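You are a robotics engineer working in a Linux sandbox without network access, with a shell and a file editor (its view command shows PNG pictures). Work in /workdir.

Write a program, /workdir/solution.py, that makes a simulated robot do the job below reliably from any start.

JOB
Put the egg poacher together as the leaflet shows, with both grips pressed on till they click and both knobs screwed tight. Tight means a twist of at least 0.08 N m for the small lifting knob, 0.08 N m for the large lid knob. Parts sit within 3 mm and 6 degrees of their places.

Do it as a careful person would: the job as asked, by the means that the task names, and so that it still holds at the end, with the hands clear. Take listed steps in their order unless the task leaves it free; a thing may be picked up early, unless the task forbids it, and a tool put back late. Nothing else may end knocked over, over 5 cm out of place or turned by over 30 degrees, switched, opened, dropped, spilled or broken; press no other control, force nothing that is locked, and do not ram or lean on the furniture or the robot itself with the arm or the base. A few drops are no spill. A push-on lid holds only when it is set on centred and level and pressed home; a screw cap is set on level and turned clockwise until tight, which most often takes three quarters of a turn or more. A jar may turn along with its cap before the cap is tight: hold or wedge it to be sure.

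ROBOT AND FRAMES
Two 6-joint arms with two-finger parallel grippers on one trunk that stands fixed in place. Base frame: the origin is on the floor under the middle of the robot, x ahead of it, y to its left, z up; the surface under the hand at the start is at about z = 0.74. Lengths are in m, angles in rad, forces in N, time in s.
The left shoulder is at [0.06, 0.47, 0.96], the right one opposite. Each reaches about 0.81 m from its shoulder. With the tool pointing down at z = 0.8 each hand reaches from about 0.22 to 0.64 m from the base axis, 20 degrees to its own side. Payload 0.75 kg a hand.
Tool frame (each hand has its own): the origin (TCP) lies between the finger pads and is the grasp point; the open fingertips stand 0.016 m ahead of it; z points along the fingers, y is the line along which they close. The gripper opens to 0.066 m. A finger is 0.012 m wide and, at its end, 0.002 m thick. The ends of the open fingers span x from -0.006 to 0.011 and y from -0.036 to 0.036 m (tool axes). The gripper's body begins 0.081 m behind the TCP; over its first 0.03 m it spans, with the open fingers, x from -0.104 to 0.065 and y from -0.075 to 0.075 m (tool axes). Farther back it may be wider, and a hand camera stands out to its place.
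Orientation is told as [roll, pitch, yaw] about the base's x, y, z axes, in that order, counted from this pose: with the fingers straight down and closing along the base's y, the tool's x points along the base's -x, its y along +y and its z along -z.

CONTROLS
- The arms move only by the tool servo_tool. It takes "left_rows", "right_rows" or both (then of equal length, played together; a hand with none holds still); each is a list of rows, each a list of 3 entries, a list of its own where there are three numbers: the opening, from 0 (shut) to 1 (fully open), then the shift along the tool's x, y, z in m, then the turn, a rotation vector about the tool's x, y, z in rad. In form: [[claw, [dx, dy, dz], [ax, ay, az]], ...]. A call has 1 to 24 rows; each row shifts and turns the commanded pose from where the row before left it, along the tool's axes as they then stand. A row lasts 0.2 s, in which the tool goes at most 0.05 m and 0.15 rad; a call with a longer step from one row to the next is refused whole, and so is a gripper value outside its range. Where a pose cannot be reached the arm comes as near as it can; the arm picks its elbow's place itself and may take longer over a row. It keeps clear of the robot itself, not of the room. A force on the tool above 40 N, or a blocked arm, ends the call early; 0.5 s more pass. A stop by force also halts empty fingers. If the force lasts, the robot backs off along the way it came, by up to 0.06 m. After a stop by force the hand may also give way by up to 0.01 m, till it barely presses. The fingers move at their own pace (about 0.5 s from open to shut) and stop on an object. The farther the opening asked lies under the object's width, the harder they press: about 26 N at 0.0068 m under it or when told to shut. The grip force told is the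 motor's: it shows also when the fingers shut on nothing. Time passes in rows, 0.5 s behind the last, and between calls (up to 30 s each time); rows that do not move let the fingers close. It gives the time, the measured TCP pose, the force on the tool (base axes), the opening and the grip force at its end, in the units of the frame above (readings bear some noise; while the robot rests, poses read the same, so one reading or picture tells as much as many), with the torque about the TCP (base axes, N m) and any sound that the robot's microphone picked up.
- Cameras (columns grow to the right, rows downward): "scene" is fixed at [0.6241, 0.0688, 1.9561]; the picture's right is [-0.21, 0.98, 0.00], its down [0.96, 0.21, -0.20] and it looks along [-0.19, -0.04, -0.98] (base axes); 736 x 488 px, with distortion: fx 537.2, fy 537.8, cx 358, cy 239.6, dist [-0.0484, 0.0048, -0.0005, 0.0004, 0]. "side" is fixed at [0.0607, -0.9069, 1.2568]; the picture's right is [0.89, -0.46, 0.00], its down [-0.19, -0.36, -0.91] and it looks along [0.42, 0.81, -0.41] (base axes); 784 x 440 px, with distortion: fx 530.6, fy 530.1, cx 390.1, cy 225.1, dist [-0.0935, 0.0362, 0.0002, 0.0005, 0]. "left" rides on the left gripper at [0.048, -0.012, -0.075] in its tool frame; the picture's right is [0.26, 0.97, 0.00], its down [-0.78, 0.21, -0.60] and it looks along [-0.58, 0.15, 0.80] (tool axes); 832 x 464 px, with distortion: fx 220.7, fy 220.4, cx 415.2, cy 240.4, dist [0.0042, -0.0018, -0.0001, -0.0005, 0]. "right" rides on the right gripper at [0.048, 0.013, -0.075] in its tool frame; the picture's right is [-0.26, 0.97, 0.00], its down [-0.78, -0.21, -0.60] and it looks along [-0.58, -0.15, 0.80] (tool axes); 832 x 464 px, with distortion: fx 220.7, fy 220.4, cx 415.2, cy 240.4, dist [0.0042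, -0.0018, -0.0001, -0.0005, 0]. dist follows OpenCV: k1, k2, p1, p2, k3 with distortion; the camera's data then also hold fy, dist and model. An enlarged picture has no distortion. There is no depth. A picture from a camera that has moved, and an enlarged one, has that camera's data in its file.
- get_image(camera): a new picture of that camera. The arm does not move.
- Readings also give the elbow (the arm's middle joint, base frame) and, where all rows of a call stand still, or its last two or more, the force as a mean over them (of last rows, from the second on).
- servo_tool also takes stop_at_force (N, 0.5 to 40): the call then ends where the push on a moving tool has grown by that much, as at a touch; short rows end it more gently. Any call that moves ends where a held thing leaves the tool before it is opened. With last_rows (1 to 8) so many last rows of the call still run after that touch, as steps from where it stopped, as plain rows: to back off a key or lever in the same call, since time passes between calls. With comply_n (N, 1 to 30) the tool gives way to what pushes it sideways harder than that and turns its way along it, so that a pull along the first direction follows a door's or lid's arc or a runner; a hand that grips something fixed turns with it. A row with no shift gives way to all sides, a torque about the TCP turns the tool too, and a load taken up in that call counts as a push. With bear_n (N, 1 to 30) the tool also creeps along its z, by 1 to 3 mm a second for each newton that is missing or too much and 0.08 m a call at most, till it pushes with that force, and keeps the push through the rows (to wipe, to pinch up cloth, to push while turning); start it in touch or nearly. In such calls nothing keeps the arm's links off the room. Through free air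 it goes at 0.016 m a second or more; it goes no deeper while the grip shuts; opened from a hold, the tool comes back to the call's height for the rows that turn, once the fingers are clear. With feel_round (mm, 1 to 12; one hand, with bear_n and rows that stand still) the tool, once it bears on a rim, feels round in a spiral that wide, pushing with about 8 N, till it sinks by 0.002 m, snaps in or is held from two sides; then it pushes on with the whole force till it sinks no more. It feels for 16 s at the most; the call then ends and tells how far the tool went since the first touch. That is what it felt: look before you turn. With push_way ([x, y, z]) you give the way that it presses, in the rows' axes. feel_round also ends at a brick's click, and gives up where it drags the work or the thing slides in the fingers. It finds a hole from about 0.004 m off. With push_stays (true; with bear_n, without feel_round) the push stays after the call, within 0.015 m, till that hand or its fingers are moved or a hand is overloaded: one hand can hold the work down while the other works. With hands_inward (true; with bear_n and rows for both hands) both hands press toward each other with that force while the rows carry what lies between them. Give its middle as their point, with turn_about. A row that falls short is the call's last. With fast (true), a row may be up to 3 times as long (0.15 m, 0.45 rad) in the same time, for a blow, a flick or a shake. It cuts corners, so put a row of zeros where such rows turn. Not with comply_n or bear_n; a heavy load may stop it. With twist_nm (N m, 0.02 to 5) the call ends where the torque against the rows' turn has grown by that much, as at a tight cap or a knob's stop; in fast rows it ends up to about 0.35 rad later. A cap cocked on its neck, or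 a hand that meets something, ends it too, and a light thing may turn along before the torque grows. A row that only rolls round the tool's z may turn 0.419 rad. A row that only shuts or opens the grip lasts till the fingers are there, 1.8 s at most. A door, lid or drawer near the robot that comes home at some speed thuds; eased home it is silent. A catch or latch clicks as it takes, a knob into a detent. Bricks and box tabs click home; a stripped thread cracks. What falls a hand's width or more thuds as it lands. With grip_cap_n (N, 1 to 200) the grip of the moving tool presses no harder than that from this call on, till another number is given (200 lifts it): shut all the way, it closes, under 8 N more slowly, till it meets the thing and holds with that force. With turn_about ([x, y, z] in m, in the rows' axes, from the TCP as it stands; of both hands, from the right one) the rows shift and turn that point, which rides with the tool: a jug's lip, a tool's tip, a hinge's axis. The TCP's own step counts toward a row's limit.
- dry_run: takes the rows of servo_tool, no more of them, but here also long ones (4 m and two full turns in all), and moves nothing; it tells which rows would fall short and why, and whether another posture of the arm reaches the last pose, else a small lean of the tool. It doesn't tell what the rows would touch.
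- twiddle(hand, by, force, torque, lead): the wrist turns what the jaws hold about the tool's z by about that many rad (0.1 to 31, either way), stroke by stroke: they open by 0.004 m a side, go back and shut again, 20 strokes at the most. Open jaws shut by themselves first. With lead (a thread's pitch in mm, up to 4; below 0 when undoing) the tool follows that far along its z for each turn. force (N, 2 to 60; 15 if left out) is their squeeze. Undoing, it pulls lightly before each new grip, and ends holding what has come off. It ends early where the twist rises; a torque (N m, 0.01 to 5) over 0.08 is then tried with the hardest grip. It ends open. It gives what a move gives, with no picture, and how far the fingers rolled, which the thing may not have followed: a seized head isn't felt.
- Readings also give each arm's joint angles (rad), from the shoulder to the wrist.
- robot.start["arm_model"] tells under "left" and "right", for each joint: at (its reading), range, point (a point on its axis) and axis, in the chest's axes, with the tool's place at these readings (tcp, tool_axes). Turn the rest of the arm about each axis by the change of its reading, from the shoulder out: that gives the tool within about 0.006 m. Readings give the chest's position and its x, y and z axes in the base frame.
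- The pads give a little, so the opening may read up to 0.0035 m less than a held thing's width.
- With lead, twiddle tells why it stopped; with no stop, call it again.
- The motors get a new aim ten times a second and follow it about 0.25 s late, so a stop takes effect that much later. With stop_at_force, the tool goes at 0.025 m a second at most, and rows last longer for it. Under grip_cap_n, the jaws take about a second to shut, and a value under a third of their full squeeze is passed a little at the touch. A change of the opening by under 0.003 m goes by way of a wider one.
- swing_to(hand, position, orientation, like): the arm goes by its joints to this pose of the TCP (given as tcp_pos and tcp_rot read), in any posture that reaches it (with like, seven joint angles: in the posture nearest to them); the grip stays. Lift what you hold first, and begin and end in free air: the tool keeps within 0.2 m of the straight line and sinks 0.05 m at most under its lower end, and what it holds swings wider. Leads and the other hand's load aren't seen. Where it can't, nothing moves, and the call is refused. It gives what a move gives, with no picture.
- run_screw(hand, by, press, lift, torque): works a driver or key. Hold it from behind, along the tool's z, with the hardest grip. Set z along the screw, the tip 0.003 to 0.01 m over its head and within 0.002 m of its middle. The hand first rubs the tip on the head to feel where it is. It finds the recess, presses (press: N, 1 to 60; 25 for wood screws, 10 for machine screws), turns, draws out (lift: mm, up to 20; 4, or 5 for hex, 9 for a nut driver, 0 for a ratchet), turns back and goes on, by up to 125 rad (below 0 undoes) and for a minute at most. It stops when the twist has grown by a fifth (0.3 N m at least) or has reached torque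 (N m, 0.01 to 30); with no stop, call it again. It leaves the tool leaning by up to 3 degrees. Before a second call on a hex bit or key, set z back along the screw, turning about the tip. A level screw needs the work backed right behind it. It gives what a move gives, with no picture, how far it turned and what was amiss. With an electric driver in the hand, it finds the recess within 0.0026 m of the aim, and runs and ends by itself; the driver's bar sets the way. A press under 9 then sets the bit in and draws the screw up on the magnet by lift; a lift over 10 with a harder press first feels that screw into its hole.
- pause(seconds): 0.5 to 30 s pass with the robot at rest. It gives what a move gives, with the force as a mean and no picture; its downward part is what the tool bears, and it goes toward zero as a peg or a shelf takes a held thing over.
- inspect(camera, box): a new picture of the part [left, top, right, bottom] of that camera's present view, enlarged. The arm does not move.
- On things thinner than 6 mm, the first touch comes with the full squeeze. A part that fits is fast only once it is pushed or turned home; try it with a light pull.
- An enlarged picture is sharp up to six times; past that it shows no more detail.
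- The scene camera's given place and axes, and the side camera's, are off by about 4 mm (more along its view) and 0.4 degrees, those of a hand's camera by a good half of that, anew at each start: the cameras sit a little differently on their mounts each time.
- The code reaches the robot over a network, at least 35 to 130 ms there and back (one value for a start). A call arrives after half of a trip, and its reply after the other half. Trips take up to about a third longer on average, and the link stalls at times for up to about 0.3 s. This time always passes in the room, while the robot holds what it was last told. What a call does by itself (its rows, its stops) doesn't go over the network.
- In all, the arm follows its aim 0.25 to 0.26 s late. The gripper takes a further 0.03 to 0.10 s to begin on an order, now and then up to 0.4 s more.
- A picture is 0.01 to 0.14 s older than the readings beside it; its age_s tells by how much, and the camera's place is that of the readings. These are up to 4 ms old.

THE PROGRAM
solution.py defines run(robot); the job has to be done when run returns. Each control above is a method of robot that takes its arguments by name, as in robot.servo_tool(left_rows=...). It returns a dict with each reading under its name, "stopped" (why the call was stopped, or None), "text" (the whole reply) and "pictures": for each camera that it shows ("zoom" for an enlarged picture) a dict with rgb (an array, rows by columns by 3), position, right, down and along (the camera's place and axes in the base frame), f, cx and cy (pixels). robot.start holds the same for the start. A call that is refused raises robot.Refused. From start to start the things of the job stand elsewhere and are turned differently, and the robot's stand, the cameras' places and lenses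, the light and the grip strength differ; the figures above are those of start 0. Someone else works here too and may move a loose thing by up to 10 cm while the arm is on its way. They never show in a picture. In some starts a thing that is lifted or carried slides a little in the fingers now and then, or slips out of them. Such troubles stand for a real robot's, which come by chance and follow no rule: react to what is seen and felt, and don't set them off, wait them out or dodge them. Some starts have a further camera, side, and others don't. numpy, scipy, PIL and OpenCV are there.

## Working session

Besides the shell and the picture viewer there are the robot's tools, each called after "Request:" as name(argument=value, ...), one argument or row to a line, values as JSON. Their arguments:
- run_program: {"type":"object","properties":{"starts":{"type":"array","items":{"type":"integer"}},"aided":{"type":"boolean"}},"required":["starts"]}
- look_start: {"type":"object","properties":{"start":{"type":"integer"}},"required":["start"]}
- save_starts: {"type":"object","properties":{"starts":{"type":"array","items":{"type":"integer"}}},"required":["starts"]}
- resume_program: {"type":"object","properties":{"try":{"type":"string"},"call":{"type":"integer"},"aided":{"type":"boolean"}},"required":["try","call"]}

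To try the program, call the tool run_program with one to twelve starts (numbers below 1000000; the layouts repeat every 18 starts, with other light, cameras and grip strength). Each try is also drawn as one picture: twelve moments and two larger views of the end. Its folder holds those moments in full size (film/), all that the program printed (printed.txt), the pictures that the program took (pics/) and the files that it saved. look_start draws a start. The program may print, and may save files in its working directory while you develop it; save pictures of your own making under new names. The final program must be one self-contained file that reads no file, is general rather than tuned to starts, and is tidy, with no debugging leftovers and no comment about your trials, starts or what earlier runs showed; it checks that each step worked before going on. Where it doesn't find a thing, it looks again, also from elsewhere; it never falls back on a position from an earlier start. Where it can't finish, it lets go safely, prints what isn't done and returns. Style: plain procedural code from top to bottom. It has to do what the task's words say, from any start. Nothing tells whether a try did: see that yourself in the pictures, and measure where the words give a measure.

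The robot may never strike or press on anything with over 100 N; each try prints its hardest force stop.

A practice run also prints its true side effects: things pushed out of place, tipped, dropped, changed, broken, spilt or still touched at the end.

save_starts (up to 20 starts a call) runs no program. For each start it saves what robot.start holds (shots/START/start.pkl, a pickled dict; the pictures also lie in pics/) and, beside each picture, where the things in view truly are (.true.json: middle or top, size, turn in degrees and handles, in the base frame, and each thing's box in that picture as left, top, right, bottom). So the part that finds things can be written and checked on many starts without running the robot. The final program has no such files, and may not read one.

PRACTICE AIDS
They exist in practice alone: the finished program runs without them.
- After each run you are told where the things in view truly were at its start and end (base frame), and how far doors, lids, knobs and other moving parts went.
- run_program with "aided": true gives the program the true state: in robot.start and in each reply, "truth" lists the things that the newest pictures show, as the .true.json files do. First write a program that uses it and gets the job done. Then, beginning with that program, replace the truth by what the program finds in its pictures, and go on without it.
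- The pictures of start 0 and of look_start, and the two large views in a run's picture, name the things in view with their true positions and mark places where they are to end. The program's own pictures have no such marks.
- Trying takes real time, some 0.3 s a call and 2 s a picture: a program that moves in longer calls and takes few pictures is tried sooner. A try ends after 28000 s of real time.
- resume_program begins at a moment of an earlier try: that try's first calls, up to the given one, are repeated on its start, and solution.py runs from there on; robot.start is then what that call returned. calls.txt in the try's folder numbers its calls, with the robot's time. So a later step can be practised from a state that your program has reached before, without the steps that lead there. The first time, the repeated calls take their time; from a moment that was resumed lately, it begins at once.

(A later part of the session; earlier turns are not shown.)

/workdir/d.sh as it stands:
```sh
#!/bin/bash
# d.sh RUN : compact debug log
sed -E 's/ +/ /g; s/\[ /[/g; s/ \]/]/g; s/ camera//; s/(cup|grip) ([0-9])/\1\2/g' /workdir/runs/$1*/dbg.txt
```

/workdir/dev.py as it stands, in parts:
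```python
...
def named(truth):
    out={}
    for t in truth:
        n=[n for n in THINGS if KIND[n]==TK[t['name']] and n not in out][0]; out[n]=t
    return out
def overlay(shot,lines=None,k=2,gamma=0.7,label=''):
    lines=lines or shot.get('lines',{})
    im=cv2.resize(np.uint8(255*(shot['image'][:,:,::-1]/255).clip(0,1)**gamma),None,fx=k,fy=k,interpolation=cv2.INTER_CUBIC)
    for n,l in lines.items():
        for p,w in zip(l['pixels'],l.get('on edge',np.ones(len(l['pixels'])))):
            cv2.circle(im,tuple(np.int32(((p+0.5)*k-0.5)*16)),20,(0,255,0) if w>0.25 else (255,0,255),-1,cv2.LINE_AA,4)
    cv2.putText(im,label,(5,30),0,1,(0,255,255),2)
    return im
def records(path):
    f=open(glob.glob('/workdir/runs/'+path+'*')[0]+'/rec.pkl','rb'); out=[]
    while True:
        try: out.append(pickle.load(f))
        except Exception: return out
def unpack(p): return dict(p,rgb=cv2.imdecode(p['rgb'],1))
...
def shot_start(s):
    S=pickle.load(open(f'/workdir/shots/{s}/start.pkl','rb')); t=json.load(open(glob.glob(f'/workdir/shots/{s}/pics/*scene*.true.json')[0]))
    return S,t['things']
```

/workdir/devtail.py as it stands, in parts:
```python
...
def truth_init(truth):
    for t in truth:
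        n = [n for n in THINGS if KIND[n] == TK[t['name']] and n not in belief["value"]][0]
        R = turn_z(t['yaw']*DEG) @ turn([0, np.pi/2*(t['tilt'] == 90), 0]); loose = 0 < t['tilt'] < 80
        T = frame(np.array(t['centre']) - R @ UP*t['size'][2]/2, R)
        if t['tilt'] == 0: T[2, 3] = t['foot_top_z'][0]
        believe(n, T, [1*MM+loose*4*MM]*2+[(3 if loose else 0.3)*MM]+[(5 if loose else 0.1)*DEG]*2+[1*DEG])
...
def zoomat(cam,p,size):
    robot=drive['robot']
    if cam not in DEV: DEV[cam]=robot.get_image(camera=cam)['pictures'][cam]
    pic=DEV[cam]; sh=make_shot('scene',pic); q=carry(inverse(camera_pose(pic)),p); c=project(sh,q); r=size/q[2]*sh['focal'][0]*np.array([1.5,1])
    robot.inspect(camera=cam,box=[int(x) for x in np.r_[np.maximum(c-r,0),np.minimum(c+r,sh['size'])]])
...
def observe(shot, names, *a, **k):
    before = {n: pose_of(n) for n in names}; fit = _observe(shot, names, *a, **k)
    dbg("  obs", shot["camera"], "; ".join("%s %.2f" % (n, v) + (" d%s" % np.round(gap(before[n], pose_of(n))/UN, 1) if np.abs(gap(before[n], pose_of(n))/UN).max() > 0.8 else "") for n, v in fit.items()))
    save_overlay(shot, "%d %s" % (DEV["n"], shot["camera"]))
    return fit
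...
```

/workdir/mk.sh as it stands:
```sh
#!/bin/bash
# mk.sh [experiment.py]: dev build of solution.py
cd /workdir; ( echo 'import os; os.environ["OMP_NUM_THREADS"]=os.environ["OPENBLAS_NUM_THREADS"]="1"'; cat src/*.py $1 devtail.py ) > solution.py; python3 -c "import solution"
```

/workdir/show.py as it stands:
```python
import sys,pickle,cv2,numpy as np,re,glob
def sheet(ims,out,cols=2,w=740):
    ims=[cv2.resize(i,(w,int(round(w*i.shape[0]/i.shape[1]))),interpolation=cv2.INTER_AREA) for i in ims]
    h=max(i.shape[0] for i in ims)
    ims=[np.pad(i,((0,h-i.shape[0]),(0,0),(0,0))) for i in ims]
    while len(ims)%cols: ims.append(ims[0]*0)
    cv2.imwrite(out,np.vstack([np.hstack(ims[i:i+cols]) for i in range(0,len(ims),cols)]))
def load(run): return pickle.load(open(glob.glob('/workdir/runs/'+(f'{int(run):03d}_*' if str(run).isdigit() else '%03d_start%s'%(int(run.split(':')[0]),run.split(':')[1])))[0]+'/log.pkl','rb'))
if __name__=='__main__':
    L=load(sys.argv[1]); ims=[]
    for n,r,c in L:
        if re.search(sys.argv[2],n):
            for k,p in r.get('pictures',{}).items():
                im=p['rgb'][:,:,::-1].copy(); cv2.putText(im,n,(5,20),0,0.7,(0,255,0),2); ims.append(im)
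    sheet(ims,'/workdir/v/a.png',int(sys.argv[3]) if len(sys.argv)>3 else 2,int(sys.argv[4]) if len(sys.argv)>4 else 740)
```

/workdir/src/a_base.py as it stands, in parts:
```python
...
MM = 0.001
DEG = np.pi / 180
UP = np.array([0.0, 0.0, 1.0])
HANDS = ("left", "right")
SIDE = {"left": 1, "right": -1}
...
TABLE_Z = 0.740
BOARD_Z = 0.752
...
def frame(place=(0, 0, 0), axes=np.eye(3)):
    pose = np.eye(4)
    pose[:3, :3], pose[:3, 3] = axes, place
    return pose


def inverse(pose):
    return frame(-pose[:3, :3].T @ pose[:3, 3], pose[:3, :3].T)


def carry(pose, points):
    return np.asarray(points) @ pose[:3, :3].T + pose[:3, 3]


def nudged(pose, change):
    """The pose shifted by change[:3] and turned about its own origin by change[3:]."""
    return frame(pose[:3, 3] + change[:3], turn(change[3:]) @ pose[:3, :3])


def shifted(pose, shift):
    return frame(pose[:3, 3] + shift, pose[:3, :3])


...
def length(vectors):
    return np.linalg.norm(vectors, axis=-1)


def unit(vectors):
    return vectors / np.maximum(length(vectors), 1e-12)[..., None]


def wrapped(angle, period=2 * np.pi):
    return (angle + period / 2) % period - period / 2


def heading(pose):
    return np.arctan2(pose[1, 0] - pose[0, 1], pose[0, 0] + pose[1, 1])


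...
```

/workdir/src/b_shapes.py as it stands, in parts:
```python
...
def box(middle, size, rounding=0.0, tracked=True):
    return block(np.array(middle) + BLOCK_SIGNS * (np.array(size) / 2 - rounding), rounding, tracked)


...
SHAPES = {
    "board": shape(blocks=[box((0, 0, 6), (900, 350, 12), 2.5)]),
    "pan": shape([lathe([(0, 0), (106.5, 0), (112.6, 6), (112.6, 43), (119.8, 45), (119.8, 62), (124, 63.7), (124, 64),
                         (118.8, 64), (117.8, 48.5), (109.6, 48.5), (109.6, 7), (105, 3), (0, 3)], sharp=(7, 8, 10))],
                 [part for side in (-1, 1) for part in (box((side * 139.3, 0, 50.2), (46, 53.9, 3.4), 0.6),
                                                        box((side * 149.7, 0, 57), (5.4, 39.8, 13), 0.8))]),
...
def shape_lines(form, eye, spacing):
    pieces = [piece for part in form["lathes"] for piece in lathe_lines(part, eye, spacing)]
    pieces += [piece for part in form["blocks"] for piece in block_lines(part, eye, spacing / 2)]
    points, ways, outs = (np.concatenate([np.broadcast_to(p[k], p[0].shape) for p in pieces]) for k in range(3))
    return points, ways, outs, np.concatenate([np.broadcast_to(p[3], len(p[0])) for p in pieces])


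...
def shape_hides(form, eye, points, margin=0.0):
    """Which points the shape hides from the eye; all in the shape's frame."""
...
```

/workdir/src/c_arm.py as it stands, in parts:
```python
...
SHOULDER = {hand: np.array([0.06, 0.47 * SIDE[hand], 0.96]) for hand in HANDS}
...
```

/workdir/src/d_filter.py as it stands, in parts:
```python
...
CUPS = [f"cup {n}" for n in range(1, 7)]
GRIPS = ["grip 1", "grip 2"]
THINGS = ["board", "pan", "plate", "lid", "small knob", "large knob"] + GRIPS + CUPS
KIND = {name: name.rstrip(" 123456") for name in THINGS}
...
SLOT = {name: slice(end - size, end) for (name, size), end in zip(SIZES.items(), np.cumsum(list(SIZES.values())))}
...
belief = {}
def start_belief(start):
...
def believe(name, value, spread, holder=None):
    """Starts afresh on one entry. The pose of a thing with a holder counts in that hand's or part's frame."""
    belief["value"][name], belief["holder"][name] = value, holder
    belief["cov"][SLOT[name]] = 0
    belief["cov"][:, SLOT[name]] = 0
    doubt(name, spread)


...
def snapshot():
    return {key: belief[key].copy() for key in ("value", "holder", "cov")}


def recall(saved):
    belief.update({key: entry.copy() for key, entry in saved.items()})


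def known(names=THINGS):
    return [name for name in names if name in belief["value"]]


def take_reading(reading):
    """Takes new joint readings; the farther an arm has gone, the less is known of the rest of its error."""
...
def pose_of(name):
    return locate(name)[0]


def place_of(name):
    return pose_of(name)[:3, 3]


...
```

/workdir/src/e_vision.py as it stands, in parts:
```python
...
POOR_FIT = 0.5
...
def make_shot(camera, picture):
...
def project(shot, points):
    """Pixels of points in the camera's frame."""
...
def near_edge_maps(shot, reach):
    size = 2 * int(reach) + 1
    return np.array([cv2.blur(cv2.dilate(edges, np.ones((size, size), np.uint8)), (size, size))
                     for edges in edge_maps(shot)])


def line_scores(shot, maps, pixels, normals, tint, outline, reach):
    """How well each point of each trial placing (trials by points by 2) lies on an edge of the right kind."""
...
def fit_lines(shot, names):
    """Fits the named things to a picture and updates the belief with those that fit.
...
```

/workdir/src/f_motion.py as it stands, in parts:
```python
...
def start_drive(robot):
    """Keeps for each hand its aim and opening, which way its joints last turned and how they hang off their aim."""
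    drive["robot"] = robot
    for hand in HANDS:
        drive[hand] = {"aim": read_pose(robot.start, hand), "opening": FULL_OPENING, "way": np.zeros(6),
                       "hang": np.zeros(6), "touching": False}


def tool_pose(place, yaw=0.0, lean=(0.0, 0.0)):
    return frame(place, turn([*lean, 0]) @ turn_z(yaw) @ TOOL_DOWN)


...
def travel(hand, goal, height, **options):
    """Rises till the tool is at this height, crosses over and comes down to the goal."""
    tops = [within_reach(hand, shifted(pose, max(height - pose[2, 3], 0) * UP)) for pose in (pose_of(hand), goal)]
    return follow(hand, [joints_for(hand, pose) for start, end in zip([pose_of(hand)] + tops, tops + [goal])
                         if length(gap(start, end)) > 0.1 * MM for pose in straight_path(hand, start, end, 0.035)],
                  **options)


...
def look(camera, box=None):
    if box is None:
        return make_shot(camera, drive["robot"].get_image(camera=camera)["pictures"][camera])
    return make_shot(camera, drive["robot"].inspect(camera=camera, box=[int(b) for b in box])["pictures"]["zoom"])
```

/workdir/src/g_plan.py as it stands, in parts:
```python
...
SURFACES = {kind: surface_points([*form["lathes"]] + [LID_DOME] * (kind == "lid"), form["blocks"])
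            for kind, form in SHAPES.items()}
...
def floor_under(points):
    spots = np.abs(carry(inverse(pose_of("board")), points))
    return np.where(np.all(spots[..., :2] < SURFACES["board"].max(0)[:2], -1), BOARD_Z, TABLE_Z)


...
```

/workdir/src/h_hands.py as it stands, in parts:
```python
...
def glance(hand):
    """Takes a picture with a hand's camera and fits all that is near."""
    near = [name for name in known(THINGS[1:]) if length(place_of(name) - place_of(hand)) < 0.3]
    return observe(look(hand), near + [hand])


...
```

```bash
cd /workdir && python3 - <<'E'
from dev import *
ims=[]
for s in (1,2,4,5,6,9,14,15,16):
    S,t=shot_start(s); im=S['pictures']['scene']['rgb'][:,:,::-1].copy(); cv2.putText(im,str(s),(5,25),0,1,(0,255,0),2); ims.append(im)
sheet(ims,'v/a.png',3,600)
L=load('4:6')
for n,r,c in L[5:22]:
    for k,p in r.get('pictures',{}).items(): print(n,k,p['rgb'].shape,int(p['f']),c)
E
```

```text
parked scene (488, 736, 3) 634 {'left': (array([0.1, 0.2, 1.1]), array([[-0.36,  0.93,  0.  ],
       [ 0.93,  0.36,  0.  ],
       [ 0.  ,  0.  , -1.  ]])), 'right': (array([ 0.1, -0.2,  1.1]), array([[-0.36, -0.93,  0.  ],
       [-0.93,  0.36,  0.  ],
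       [ 0.  ,  0.  , -1.  ]]))}
parkedside side (440, 784, 3) 549 {'left': (array([0.1, 0.2, 1.1]), array([[-0.36,  0.93,  0.  ],
       [ 0.93,  0.36,  0.  ],
       [ 0.  ,  0.  , -1.  ]])), 'right': (array([ 0.1, -0.2,  1.1]), array([[-0.36, -0.93,  0.  ],
       [-0.93,  0.36,  0.  ],
       [ 0.  ,  0.  , -1.  ]]))}
poaching pan_0 zoom (486, 736, 3) 1887 {'left': (array([0.1, 0.2, 1.1]), array([[-0.36,  0.93,  0.  ],
       [ 0.93,  0.36,  0.  ],
       [ 0.  ,  0.  , -1.  ]])), 'right': (array([ 0.1, -0.2,  1.1]), array([[-0.36, -0.93,  0.  ],
       [-0.93,  0.36,  0.  ],
       [ 0.  ,  0.  , -1.  ]]))}
cup plate_1 zoom (486, 736, 3) 1873 {'left': (array([0.1, 0.2, 1.1]), array([[-0.36,  0.93,  0.  ],
       [ 0.93,  0.36,  0.  ],
       [ 0.  ,  0.  , -1.  ]])), 'right': (array([ 0.1, -0.2,  1.1]), array([[-0.36, -0.93,  0.  ],
       [-0.93,  0.36,  0.  ],
       [ 0.  ,  0.  , -1.  ]]))}
poaching cup_2 zoom (486, 736, 3) 3751 {'left': (array([0.1, 0.2, 1.1]), array([[-0.36,  0.93,  0.  ],
       [ 0.93,  0.36,  0.  ],
       [ 0.  ,  0.  , -1.  ]])), 'right': (array([ 0.1, -0.2,  1.1]), array([[-0.36, -0.93,  0.  ],
       [-0.93,  0.36,  0.  ],
       [ 0.  ,  0.  , -1.  ]]))}
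poaching cup_3 zoom (486, 736, 3) 3774 {'left': (array([0.1, 0.2, 1.1]), array([[-0.36,  0.93,  0.  ],
       [ 0.93,  0.36,  0.  ],
       [ 0.  ,  0.  , -1.  ]])), 'right': (array([ 0.1, -0.2,  1.1]), array([[-0.36, -0.93,  0.  ],
       [-0.93,  0.36,  0.  ],
       [ 0.  ,  0.  , -1.  ]]))}
poaching cup_4 zoom (486, 736, 3) 3802 {'left': (array([0.1, 0.2, 1.1]), array([[-0.36,  0.93,  0.  ],
       [ 0.93,  0.36,  0.  ],
       [ 0.  ,  0.  , -1.  ]])), 'right': (array([ 0.1, -0.2,  1.1]), array([[-0.36, -0.93,  0.  ],
       [-0.93,  0.36,  0.  ],
       [ 0.  ,  0.  , -1.  ]]))}
poaching cup_5 zoom (486, 736, 3) 3777 {'left': (array([0.1, 0.2, 1.1]), array([[-0.36,  0.93,  0.  ],
       [ 0.93,  0.36,  0.  ],
       [ 0.  ,  0.  , -1.  ]])), 'right': (array([ 0.1, -0.2,  1.1]), array([[-0.36, -0.93,  0.  ],
       [-0.93,  0.36,  0.  ],
       [ 0.  ,  0.  , -1.  ]]))}
poaching cup_6 zoom (486, 736, 3) 3739 {'left': (array([0.1, 0.2, 1.1]), array([[-0.36,  0.93,  0.  ],
       [ 0.93,  0.36,  0.  ],
       [ 0.  ,  0.  , -1.  ]])), 'right': (array([ 0.1, -0.2,  1.1]), array([[-0.36, -0.93,  0.  ],
       [-0.93,  0.36,  0.  ],
       [ 0.  ,  0.  , -1.  ]]))}
poaching cup_7 zoom (486, 736, 3) 3749 {'left': (array([0.1, 0.2, 1.1]), array([[-0.36,  0.93,  0.  ],
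       [ 0.93,  0.36,  0.  ],
       [ 0.  ,  0.  , -1.  ]])), 'right': (array([ 0.1, -0.2,  1.1]), array([[-0.36, -0.93,  0.  ],
       [-0.93,  0.36,  0.  ],
       [ 0.  ,  0.  , -1.  ]]))}
poacher lid_8 zoom (486, 736, 3) 1869 {'left': (array([0.1, 0.2, 1.1]), array([[-0.36,  0.93,  0.  ],
       [ 0.93,  0.36,  0.  ],
       [ 0.  ,  0.  , -1.  ]])), 'right': (array([ 0.1, -0.2,  1.1]), array([[-0.36, -0.93,  0.  ],
       [-0.93,  0.36,  0.  ],
       [ 0.  ,  0.  , -1.  ]]))}
pan grip_9 zoom (486, 736, 3) 3705 {'left': (array([0.1, 0.2, 1.1]), array([[-0.36,  0.93,  0.  ],
       [ 0.93,  0.36,  0.  ],
       [ 0.  ,  0.  , -1.  ]])), 'right': (array([ 0.1, -0.2,  1.1]), array([[-0.36, -0.93,  0.  ],
       [-0.93,  0.36,  0.  ],
       [ 0.  ,  0.  , -1.  ]]))}
pan grip_10 zoom (486, 736, 3) 3686 {'left': (array([0.1, 0.2, 1.1]), array([[-0.36,  0.93,  0.  ],
       [ 0.93,  0.36,  0.  ],
       [ 0.  ,  0.  , -1.  ]])), 'right': (array([ 0.1, -0.2,  1.1]), array([[-0.36, -0.93,  0.  ],
       [-0.93,  0.36,  0.  ],
       [ 0.  ,  0.  , -1.  ]]))}
small lifting knob_11 zoom (486, 736, 3) 3787 {'left': (array([0.1, 0.2, 1.1]), array([[-0.36,  0.93,  0.  ],
       [ 0.93,  0.36,  0.  ],
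       [ 0.  ,  0.  , -1.  ]])), 'right': (array([ 0.1, -0.2,  1.1]), array([[-0.36, -0.93,  0.  ],
       [-0.93,  0.36,  0.  ],
       [ 0.  ,  0.  , -1.  ]]))}
large lid knob_12 zoom (486, 736, 3) 3755 {'left': (array([0.1, 0.2, 1.1]), array([[-0.36,  0.93,  0.  ],
       [ 0.93,  0.36,  0.  ],
       [ 0.  ,  0.  , -1.  ]])), 'right': (array([ 0.1, -0.2,  1.1]), array([[-0.36, -0.93,  0.  ],
       [-0.93,  0.36,  0.  ],
       [ 0.  ,  0.  , -1.  ]]))}
```

View /workdir/v/a.png

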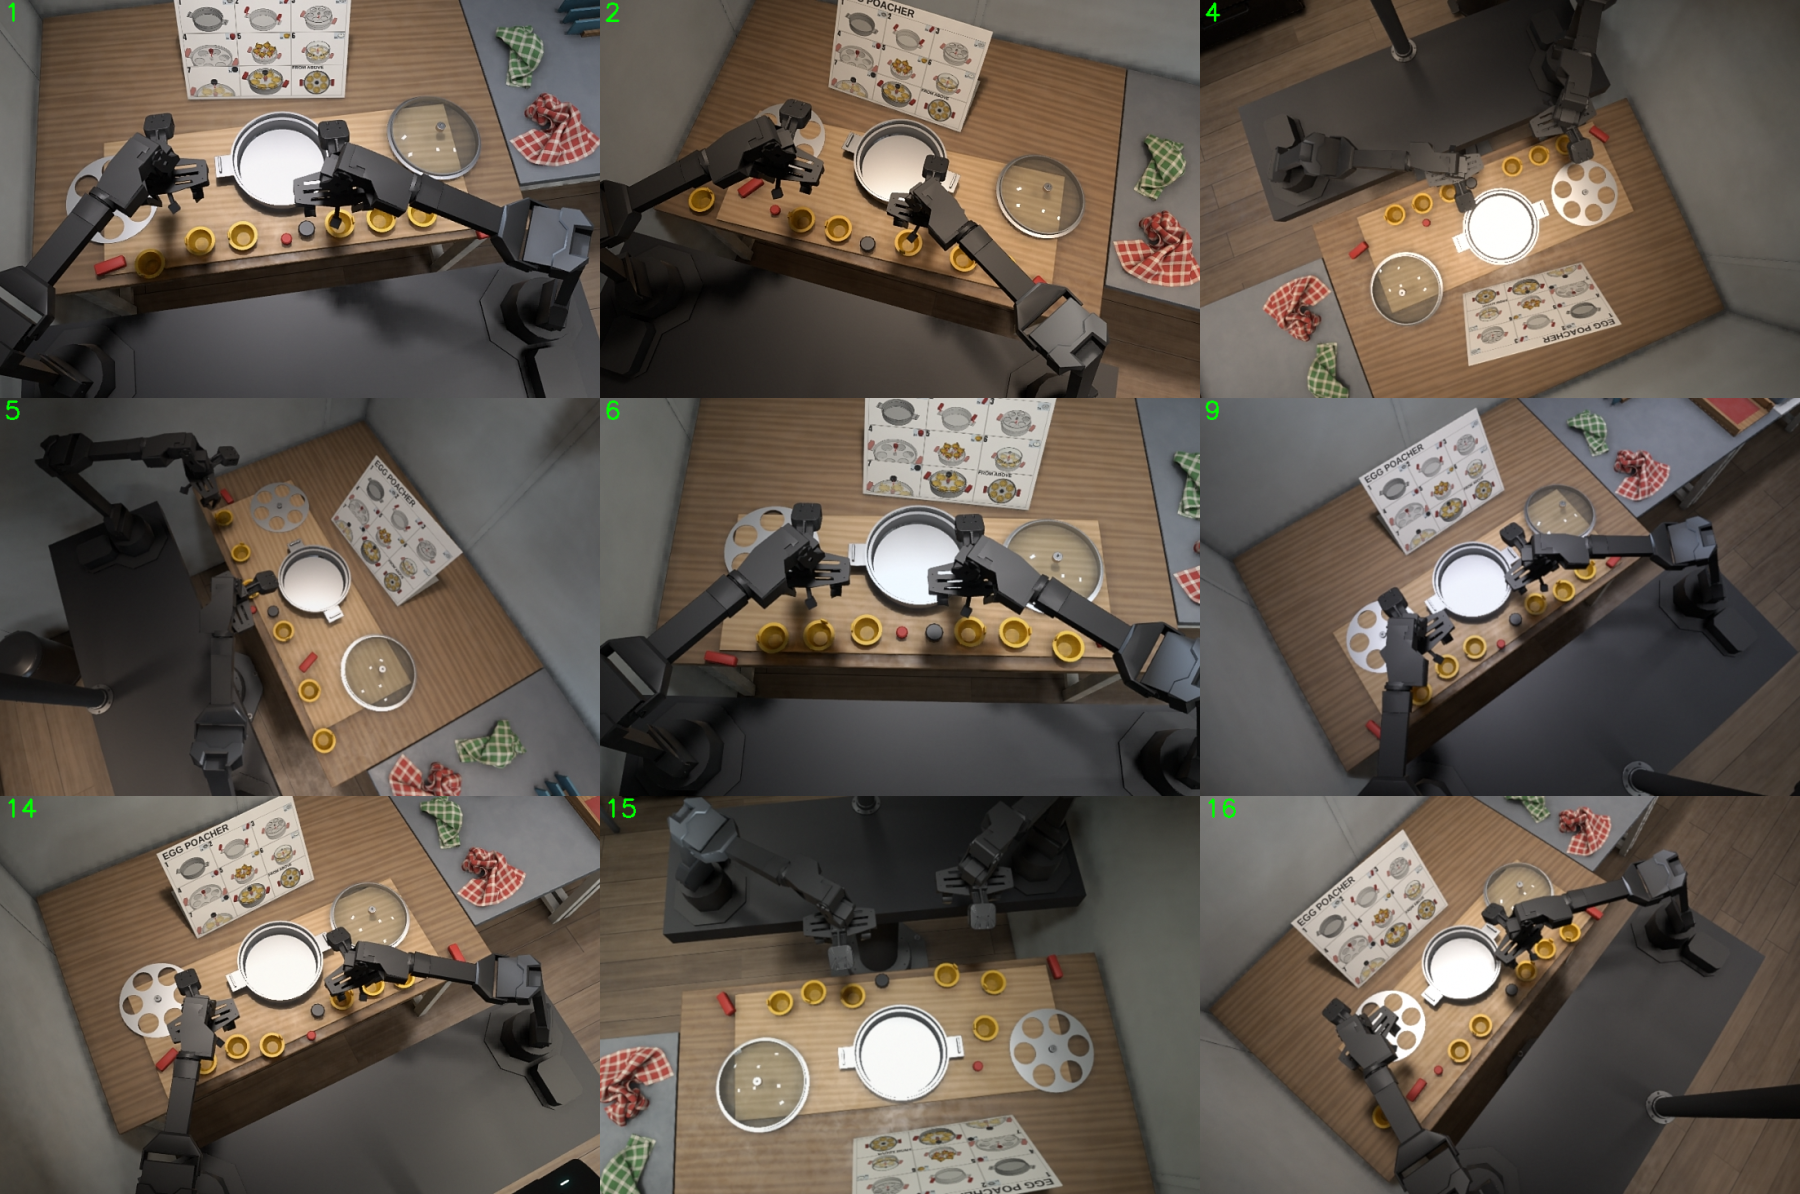

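```bash
cd /workdir && cat > e8.py <<'E'
def run(robot):
    start_belief(robot.start); start_drive(robot); truth_init(robot.start['truth'])
    for h in HANDS: observe(make_shot(h,robot.start['pictures'][h]),THINGS[1:]+[h])
    for h in HANDS: travel(h,tool_pose([0.10,0.2*SIDE[h],1.08],-1.2*SIDE[h]),1.0)
    robot.get_image(camera='scene')
    for n in THINGS[1:]: zoomat('scene',carry(pose_of(n),SHAPES[KIND[n]]['middle']),max(SHAPES[KIND[n]]['radius']*1.1,0.085))
    g=max(GRIPS,key=lambda n:place_of(n)[1]); h='left'
    for off in (0,0.06,-0.06):
        P=pose_of(g); c=carry(P,[0,0,0.011]); across=np.cross(P[:3,1],UP)
        eye=c+off*across+0.15*UP
        d=c-SHOULDER[h]; T=tool_pose([0,0,0],np.arctan2(d[1],d[0])); T[:3,3]=eye-T[:3,:3]@[0.048,-0.012,-0.075]
        travel(h,T,0.86); glance(h)
        sh=look(h); q=carry(inverse(pose_of(h+' camera')),c); p=project(sh,q); r=np.array([90,60])
        look(h,np.r_[np.maximum(p-r,0),np.minimum(p+r,sh['size'])])
E
./mk.sh e8.py
```

```text
(no output)
```

Request:
run_program(
  starts=[9,15,4],
  aided=true,
)

```text
start 9: the program ran to its end; ended at 16 s after 29 calls; force stops 1, the hardest at 40 N; side effects: none; picture: runs/012_start9/film.png
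truly, at the start (base frame, m): poaching pan middle [0.51, 0.019, 0.784], turned -90.0 degrees; cup plate middle [0.539, 0.341, 0.764], turned -18.0 degrees; poaching cup middle [0.321, 0.34, 0.776], turned -19.0 degrees; poaching cup middle [0.339, 0.235, 0.776], turned 90.0 degrees; poaching cup middle [0.338, 0.135, 0.776], turned 90.0 degrees; poaching cup middle [0.337, -0.095, 0.776], turned -90.0 degrees; poaching cup middle [0.319, -0.194, 0.776], turned -1.0 degrees; poaching cup middle [0.335, -0.295, 0.776], turned -90.0 degrees; poacher lid middle [0.552, -0.375, 0.786], turned 159.0 degrees; pan grip middle [0.309, 0.502, 0.753], turned 105.0 degrees; pan grip middle [0.309, -0.407, 0.763], turned -169.0 degrees; small lifting knob middle [0.301, 0.066, 0.765], turned -82.0 degrees; large lid knob middle [0.335, -0.016, 0.766], turned -90.0 degrees; long beech board middle [0.465, 0.02, 0.746], turned -90.0 degrees
truly, at the end (base frame, m): poaching pan middle [0.51, 0.019, 0.784], turned -90.0 degrees; cup plate middle [0.539, 0.341, 0.764], turned -18.0 degrees; poaching cup middle [0.321, 0.34, 0.776], turned -19.0 degrees; poaching cup middle [0.339, 0.235, 0.776], turned 90.0 degrees; poaching cup middle [0.338, 0.135, 0.776], turned 90.0 degrees; poaching cup middle [0.337, -0.095, 0.776], turned -90.0 degrees; poaching cup middle [0.319, -0.194, 0.776], turned -1.0 degrees; poaching cup middle [0.335, -0.295, 0.776], turned -90.0 degrees; poacher lid middle [0.552, -0.375, 0.786], turned 159.0 degrees; pan grip middle [0.309, 0.502, 0.753], turned 105.0 degrees; pan grip middle [0.309, -0.407, 0.763], turned -169.0 degrees; small lifting knob middle [0.301, 0.066, 0.765], turned -82.0 degrees; large lid knob middle [0.335, -0.016, 0.766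], turned -90.0 degrees

start 15: the program ran to its end; ended at 17 s after 29 calls; force stops 0; side effects: none; picture: runs/012_start15/film.png
truly, at the start (base frame, m): poaching pan middle [0.565, 0.025, 0.784], turned -90.0 degrees; cup plate middle [0.592, 0.437, 0.764], turned -178.0 degrees; poaching cup middle [0.392, 0.304, 0.776], turned -61.0 degrees; poaching cup middle [0.519, 0.26, 0.776], turned -98.0 degrees; poaching cup middle [0.358, 0.177, 0.776], turned 126.0 degrees; poaching cup middle [0.392, -0.09, 0.776], turned -90.0 degrees; poaching cup middle [0.371, -0.197, 0.776], turned -30.0 degrees; poaching cup middle [0.392, -0.29, 0.776], turned -90.0 degrees; poacher lid middle [0.605, -0.347, 0.787], turned -101.0 degrees; pan grip middle [0.356, 0.497, 0.753], turned -59.0 degrees; pan grip middle [0.373, -0.447, 0.758], turned -60.0 degrees; small lifting knob middle [0.618, 0.225, 0.765], turned -92.0 degrees; large lid knob middle [0.354, -0.005, 0.766], turned 14.0 degrees; long beech board middle [0.52, 0.025, 0.746], turned -90.0 degrees
truly, at the end (base frame, m): poaching pan middle [0.565, 0.025, 0.784], turned -90.0 degrees; cup plate middle [0.592, 0.437, 0.764], turned -178.0 degrees; poaching cup middle [0.392, 0.304, 0.776], turned -61.0 degrees; poaching cup middle [0.519, 0.26, 0.776], turned -98.0 degrees; poaching cup middle [0.358, 0.177, 0.776], turned 126.0 degrees; poaching cup middle [0.392, -0.09, 0.776], turned -90.0 degrees; poaching cup middle [0.371, -0.197, 0.776], turned -30.0 degrees; poaching cup middle [0.392, -0.29, 0.776], turned -90.0 degrees; poacher lid middle [0.605, -0.347, 0.787], turned -101.0 degrees; pan grip middle [0.356, 0.497, 0.753], turned -59.0 degrees; pan grip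 middle [0.373, -0.447, 0.758], turned -60.0 degrees; small lifting knob middle [0.618, 0.225, 0.765], turned -92.0 degrees; large lid knob middle [0.354, -0.005, 0.766], turned 14.0 degrees

start 4: the program ran to its end; ended at 18 s after 29 calls; force stops 0; side effects: none; picture: runs/012_start4/film.png
truly, at the start (base frame, m): poaching pan middle [0.473, 0.077, 0.784], turned -90.0 degrees; cup plate middle [0.475, 0.392, 0.764], turned -90.0 degrees; poaching cup middle [0.299, 0.392, 0.776], turned 90.0 degrees; poaching cup middle [0.299, 0.292, 0.776], turned 90.0 degrees; poaching cup middle [0.3, 0.192, 0.776], turned 90.0 degrees; poaching cup middle [0.3, -0.038, 0.776], turned -90.0 degrees; poaching cup middle [0.3, -0.138, 0.776], turned -90.0 degrees; poaching cup middle [0.3, -0.238, 0.776], turned -90.0 degrees; poacher lid middle [0.547, -0.298, 0.785], turned -91.0 degrees; pan grip middle [0.307, 0.522, 0.763], turned -60.0 degrees; pan grip middle [0.363, -0.402, 0.758], turned -165.0 degrees; small lifting knob middle [0.365, -0.151, 0.765], turned -115.0 degrees; large lid knob middle [0.298, 0.041, 0.766], turned -90.0 degrees; long beech board middle [0.428, 0.077, 0.746], turned -90.0 degrees
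truly, at the end (base frame, m): poaching pan middle [0.473, 0.077, 0.784], turned -90.0 degrees; cup plate middle [0.475, 0.392, 0.764], turned -90.0 degrees; poaching cup middle [0.299, 0.392, 0.776], turned 90.0 degrees; poaching cup middle [0.299, 0.292, 0.776], turned 90.0 degrees; poaching cup middle [0.3, 0.192, 0.776], turned 90.0 degrees; poaching cup middle [0.3, -0.038, 0.776], turned -90.0 degrees; poaching cup middle [0.3, -0.138, 0.776], turned -90.0 degrees; poaching cup middle [0.3, -0.238, 0.776], turned -90.0 degrees; poacher lid middle [0.547, -0.298, 0.785], turned -91.0 degrees; pan grip middle [0.307, 0.522, 0.763], turned -60.0 degrees; pan grip middle [0.363, -0.402, 0.758], turned -165.0 degrees; small lifting knob middle [0.365, -0.151, 0.765], turned -115.0 degrees; large lid knob middle [0.298, 0.041, 0.766], turned -90.0 degrees
```

```bash
cd /workdir && ./d.sh 012_start9 | cut -c1-300; python3 - <<'E'
from dev import *
ims=[]
for s in (9,15,4):
    R=records('012_start%d'%s)
    for i,(n,kw,r) in enumerate(R):
        if n=='inspect' and kw['camera']=='left': ims.append(np.uint8(255*(unpack(r['pictures']['zoom'])['rgb'][:,:,::-1]/255)**0.6))
        if s==9 and n in('servo_tool','start'): print(i,r['stopped'],r['left_tcp_pos'],r['left_tcp_rot'],r['left_force'],r['right_tcp_pos'],r['right_force'],r['left_joint angles'])
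sheet(ims,'v/a.png',3,450)
E
```

```text
[0 0s] obs left pan 0.79; plate 0.97; lid 0.56 d[-5.2 -1.6 0.5 -4.4 -0.8 -0.]; small knob 0.63; large knob 0.85; grip1 0.94; cup1 0.78; cup2 0.92; cup3 0.90; cup4 0.82; cup5 0.85; cup6 0.87; left 0.95 d[-2.2 -4.4 1.2 -3.3 -0.1 -1.8]
[0 0s] obs right pan 0.73; plate 0.99; lid 0.58 d[0.3 2.1 1.4 0. -0.2 -0.]; small knob 0.81; large knob 1.00; grip2 1.00 d[-0.1 -0.8 0.1 0. 0. -0.3]; cup2 0.99; cup3 0.98; cup4 0.92; cup5 0.89; cup6 0.91; right 0.98 d[2.5 1.9 0.1 -1.2 -2.1 0.3]
[19 12s] obs left plate 0.88; grip1 1.00; cup1 0.96; left 0.96 d[-3.9 2.1 -0.7 0.1 0.1 -0.2]
[22 12s] >> servo_tool stopped in row 5 (left hand): the force on the tool passed its limit at 40 N (the readings are from after the stop); the commanded pose is now the measured one []
[23 14s] obs left grip1 0.99; cup1 0.98; left 0.98
[27 16s] obs left plate 0.91; grip1 0.97; cup1 0.88; left 0.98
[29 16s] END real 29 cpu 2
0 None [0.3334, 0.2539, 1.0881] [0.012, 0.016, 0.0] [-0.3, -0.5, 0.1] [0.3457, -0.0658, 1.0035] [-0.2, 0.1, -0.1] [0.668, -0.019, 0.0, 1.501, 0.002, 1.681, 0.667]
1 None [0.1075, 0.2012, 1.0798] [0.069, 0.026, -1.161] [-0.4, 1.1, -0.3] [0.3456, -0.0659, 1.0034] [0.3, 0.6, -0.2] [1.44, -0.255, 0.0, 1.78, -0.061, 1.662, 0.274]
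2 None [0.1074, 0.2011, 1.0795] [0.071, 0.026, -1.162] [0.4, 0.7, 0.2] [0.0957, -0.2012, 1.0775] [0.7, 3.0, 1.0] [1.442, -0.255, 0.0, 1.78, -0.061, 1.662, 0.274]
18 None [0.3521, 0.5179, 0.8269] [0.007, 0.035, 0.132] [0.4, -1.1, 1.6] [0.0954, -0.2017, 1.0772] [0.7, 2.7, 2.2] [-0.157, 0.143, 0.0, 2.262, -0.01, 0.773, -0.017]
22 stopped in row 5 (left hand): the force on the tool passed its limit at 40 N (the readings are from after the stop); the commanded pose is now the measured one [0.3384, 0.5701, 0.8498] [0.01, 0.051, 0.127] [1.2, 0.1, -2.4] [0.0953, -0.2019, 1.077] [0.5, 0.5, 0.0] [-0.332, 0.089, 0.0, 2.232, -0.028, 0.871, -0.187]
26 None [0.3738, 0.4698, 0.8331] [0.059, 0.016, 0.141] [-0.2, 1.0, 2.4] [0.0953, -0.2019, 1.077] [-0.8, 1.7, 0.7] [0.037, 0.166, 0.0, 2.197, -0.077, 0.806, 0.23]
```

View /workdir/v/a.png

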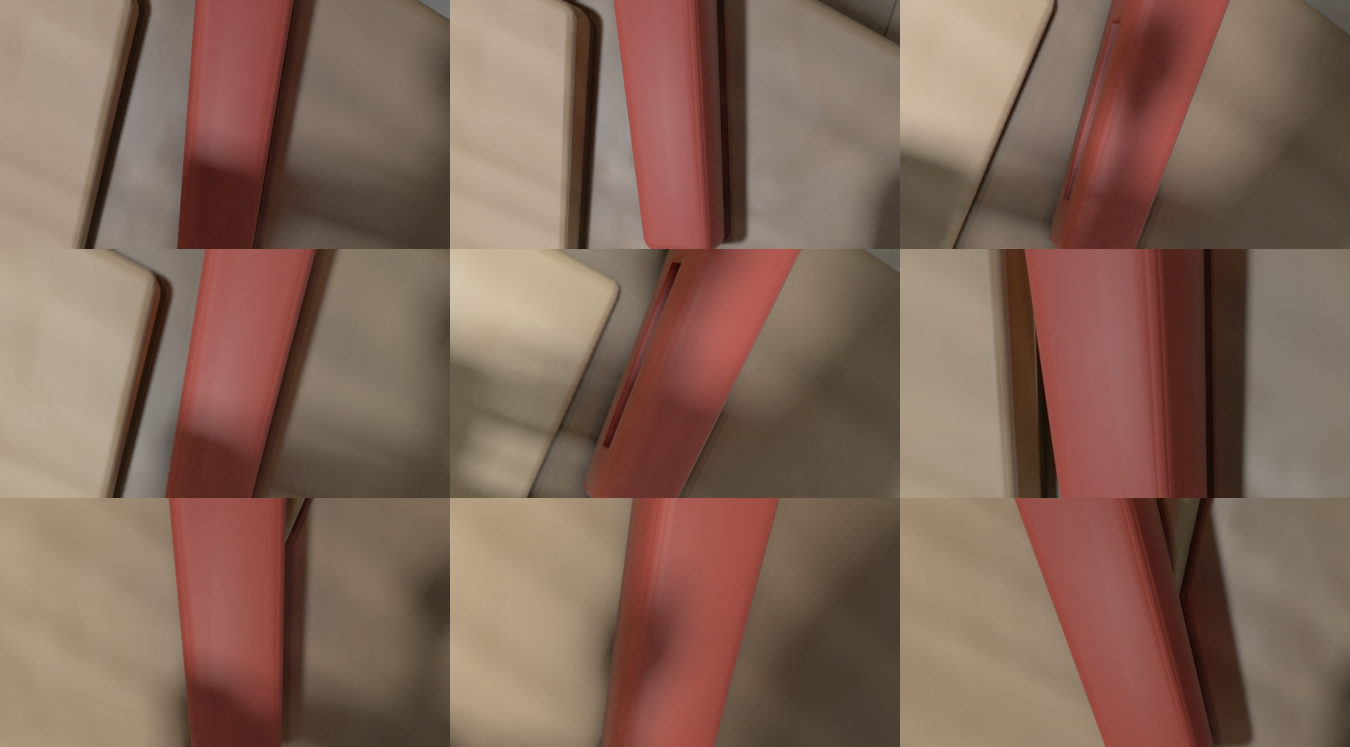

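```bash
cd /workdir
cat > src/i_find.py <<'E'
# ---------------------------------------------------------------- finding the parts

ROUND = ("lid", "small knob", "large knob")
YAWS = {"board": range(80, 101), "pan": range(0, 180, 2), "plate": range(0, 60, 2), "grip": range(0, 180, 5),
        "cup": range(0, 360, 5), **dict.fromkeys(ROUND, range(1))}


def grid(xs, ys, z=0.0):
    return np.array([(x, y, z) for x in xs for y in ys])


def placings(shot, kind, poses, span, step):
    """Slides a part's outline over the picture around each pose; returns their best scores and poses, best first."""
    form, camera, found = SHAPES[kind], pose_of(shot["camera"]), []
    shifts = grid(*2 * [np.arange(-span, span + step / 2, step)])
    reach = max(0.6 * step * shot["focal"][0] / length(poses[0][:3, 3] - camera[:3, 3]), 1)
    maps = near_edge_maps(shot, reach)
    for pose in poses:
        view = inverse(camera) @ pose
        eye, middle = inverse(view)[:3, 3], carry(view, form["middle"])
        lines = shape_lines(form, eye, form["radius"] / 7)
        points, ways, outs, outline = (part[~shape_hides(form, eye, lines[0] + 0.4 * MM * lines[2])] for part in lines)
        pixels, along, out = (project(shot, carry(view, points + MM * way)) for way in (0, ways, outs))
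        normals = unit((along - pixels)[:, ::-1] * [1, -1])
        normals *= np.sign(np.sum(normals * (out - pixels), 1))[:, None]
        moves = project(shot, middle + shifts @ camera[:3, :3]) - project(shot, middle)
        scores = line_scores(shot, maps, pixels + moves[:, None], normals, form["tint"], outline, reach).mean(1)
        found.append((scores.max(), shifted(pose, shifts[scores.argmax()])))
    return sorted(found, key=lambda pair: -pair[0])


def spun(pose, yaws):
    return [nudged(pose, np.r_[0, 0, 0, 0, 0, yaw * DEG]) for yaw in yaws]


def candidates(overview, name, others):
    """Poses where the part may be, the likeliest first, but for those where a part of like size is known to be."""
    kind, size, found = KIND[name], SHAPES[KIND[name]]["radius"], []
    taken = [place_of(other) for other in others if 0.8 < SHAPES[KIND[other]]["radius"] / size < 1.25]
    tiles = [frame(place) for place in grid(np.arange(0.27, 0.75, 0.12), np.arange(-0.6, 0.61, 0.12), BOARD_Z)]
    yaws = YAWS[kind][::{"board": 5, "plate": 8, "grip": 6}.get(kind, 999)]
    for _, pose in placings(overview, kind, [pose for tile in tiles for pose in spun(tile, yaws)], 0.06, 5 * MM):
        if len(found) < 6 and all(length((pose[:3, 3] - place)[:2]) > 0.03 for place in taken):
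            taken.append(pose[:3, 3])
            found.append(placings(overview, kind, spun(frame(pose[:3, 3]), YAWS[kind]), 9 * MM, 1.5 * MM)[0])
    return [pose for _, pose in sorted(found, key=lambda pair: -pair[0])]


def close_up(overview, kind, pose):
    middle = carry(inverse(pose_of("scene")) @ pose, SHAPES[kind]["middle"])
    share = np.clip(2.2 * SHAPES[kind]["radius"] * overview["focal"][1] / middle[2] / overview["size"][1], 1 / 6, 1)
    corner = np.clip(project(overview, middle) - share / 2 * overview["size"], 0, (1 - share) * overview["size"])
    return look("scene", np.r_[corner, corner + share * overview["size"]]) if share < 1 else overview


def believe_seen(name, pose):
    """Believes in a part where the scene camera shows it: level on what lies there or, at an edge, roughly so."""
    kind, ray = KIND[name], pose[:3, 3] - place_of("scene")
    ray, floors = ray / ray[2], np.array([TABLE_Z])
    if kind != "board":
        foot = carry(pose, SURFACES[kind][SURFACES[kind][:, 2] < 5 * MM])
        floors = floor_under(foot + 4 * MM * unit(foot - pose[:3, 3]))
    step, slack = np.ptp(floors), max(1.5 * MM, SHAPES[kind]["radius"] / 100)
    lean = 0.1 * DEG + 0.6 * step / SHAPES[kind]["radius"]
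    believe(name, shifted(pose, ray * (floors.min() + step / 2 - pose[2, 3])),
            [slack, slack, 0.3 * MM, lean, lean, 3 * DEG])
    belief["cov"][SLOT[name], SLOT[name]][:3, :3] += np.outer(ray, ray) * (step / 2) ** 2


def find(overview, name, others):
    """Looks closely at the likely places of a part, and keeps the one that fits best. Returns whether one fits."""
    kind, before = KIND[name], snapshot()
    best, kept = POOR_FIT, before
    for pose in candidates(overview, name, others):
        shot = close_up(overview, kind, pose)
        recall(before)
        believe_seen(name, placings(shot, kind, spun(frame(pose[:3, 3]), YAWS[kind]), 4 * MM, 0.8 * MM)[0][1])
        fit = fit_lines(shot, [name]).get(name, 0)
        if fit > best:
            best, kept = fit, snapshot()
        if best > 0.7:
            break
    recall(kept)
    return best


E
cat > t9.py <<'E'
from dev import *
def dataset(key):
    run,s=key.split(':'); s=int(s)
    if run=='4':
        L=load(key); start=L[0][1]; parked=L[5][1]; zooms=[r['pictures']['zoom'] for n,r,c in L[7:20]]; ov=parked['pictures']['scene']
    else:
        R=records('%03d_start%d'%(int(run),s)); start=dict(R[0][2]); start['pictures']={k:unpack(p) for k,p in start['pictures'].items()}
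        parked=[r for n,kw,r in R if n=='get_image' and kw['camera']=='scene'][0]; ov=unpack(parked['pictures']['scene'])
        zooms=[unpack(r['pictures']['zoom']) for n,kw,r in R[:40] if n=='inspect' and kw['camera']=='scene']
    return start,parked,ov,zooms,named(shot_start(s%18)[1])
def look(camera,box):
    c=(np.array(box[:2])+box[2:])/2; sc=736/(box[2]-box[0]); x=(c-[OV['cx'],OV['cy']])/OV['f']
    z=min(ZS,key=lambda z:length((np.array([368,243])-[z['cx'],z['cy']])/z['f']-x)+0.05*abs(np.log(z['f']/OV['f']/sc)))
    global LAST,NZ; LAST=make_shot('scene',z); NZ+=1; return LAST
if __name__=='__main__':
  ims=[]
  for key in sys.argv[1:]:
    start,parked,OV,ZS,T=dataset(key); start_belief(start); take_reading(parked); ov=make_shot('scene',OV); LAST=ov; print(key); out=[]
    for n in THINGS[:4]+GRIPS+CUPS+THINGS[4:6]:
        t=time.process_time(); NZ=0; f=find(ov,n,known())
        if n not in known(): out.append('%s NOT FOUND'%n); continue
        P=pose_of(n); m=min((x for k,x in T.items() if KIND[k]==KIND[n]),key=lambda x:length(np.array(x['centre'])[:2]-P[:2,3]))
        per={'cup':360,'plate':60}.get(KIND[n],180); c=carry(P,UP*m['size'][2]/2)
        out.append('%s %.2f z%d %s %.0f (%.1fs)'%(n,f,NZ,np.round((c-m['centre'])/MM).astype(int),0 if KIND[n] in ROUND else wrapped(heading(P)/DEG-m['yaw'],per),time.process_time()-t))
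        if n=='board': ims.append(overlay(LAST,k=1))
    print('; '.join(out))
  sheet(ims,'v/a.png',3,600)
E
python3 t9.py 4:0 4:5 4:6 12:9 12:15 12:4
```

```text
Traceback (most recent call last):
  File "/workdir/t9.py", line 18, in <module>
    start,parked,OV,ZS,T=dataset(key); start_belief(start); take_reading(parked); ov=make_shot('scene',OV); LAST=ov; print(key); out=[]
                                                            ~~~~~~~~~~~~^^^^^^^^
  File "/workdir/src/d_filter.py", line 62, in take_reading
    joints = read_joints(reading, hand)
  File "/workdir/src/c_arm.py", line 21, in read_joints
    return solve_arm(hand, read_pose(reading, hand))
                           ~~~~~~~~~^^^^^^^^^^^^^^^
  File "/workdir/src/c_arm.py", line 16, in read_pose
    axes = Rotation.from_euler("xyz", reading[hand + "_tcp_rot"]).as_matrix() @ TOOL_DOWN
                                      ~~~~~~~^^^^^^^^^^^^^^^^^^^
KeyError: 'left_tcp_rot'
```

```bash
cd /workdir && python3 - <<'E'
s=open('t9.py').read()
s=s.replace("ov=parked['pictures']['scene']\n","ov=parked['pictures']['scene']; parked=L[4][1]\n").replace("ov=unpack(parked['pictures']['scene'])","ov=unpack(parked['pictures']['scene']); parked=R[2][2]")
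open('t9.py','w').write(s)
E
python3 t9.py 4:0 4:5 4:6 12:9 12:15 12:4
```

```text
4:0Traceback (most recent call last):
  File "/workdir/t9.py", line 20, in <module>
    t=time.process_time(); NZ=0; f=find(ov,n,known())
                                   ~~~~^^^^^^^^^^^^^^
  File "/workdir/src/i_find.py", line 75, in find
    shot = close_up(overview, kind, pose)
  File "/workdir/src/i_find.py", line 53, in close_up
    return look("scene", np.r_[corner, corner + share * overview["size"]]) if share < 1 else overview
           ~~~~^^^^^^^^^^^^^^^^^^^^^^^^^^^^^^^^^^^^^^^^^^^^^^^^^^^^^^^^^^^
  File "/workdir/src/f_motion.py", line 135, in look
    return make_shot(camera, drive["robot"].inspect(camera=camera, box=[int(b) for b in box])["pictures"]["zoom"])
                             ~~~~~^^^^^^^^^
KeyError: 'robot'
```

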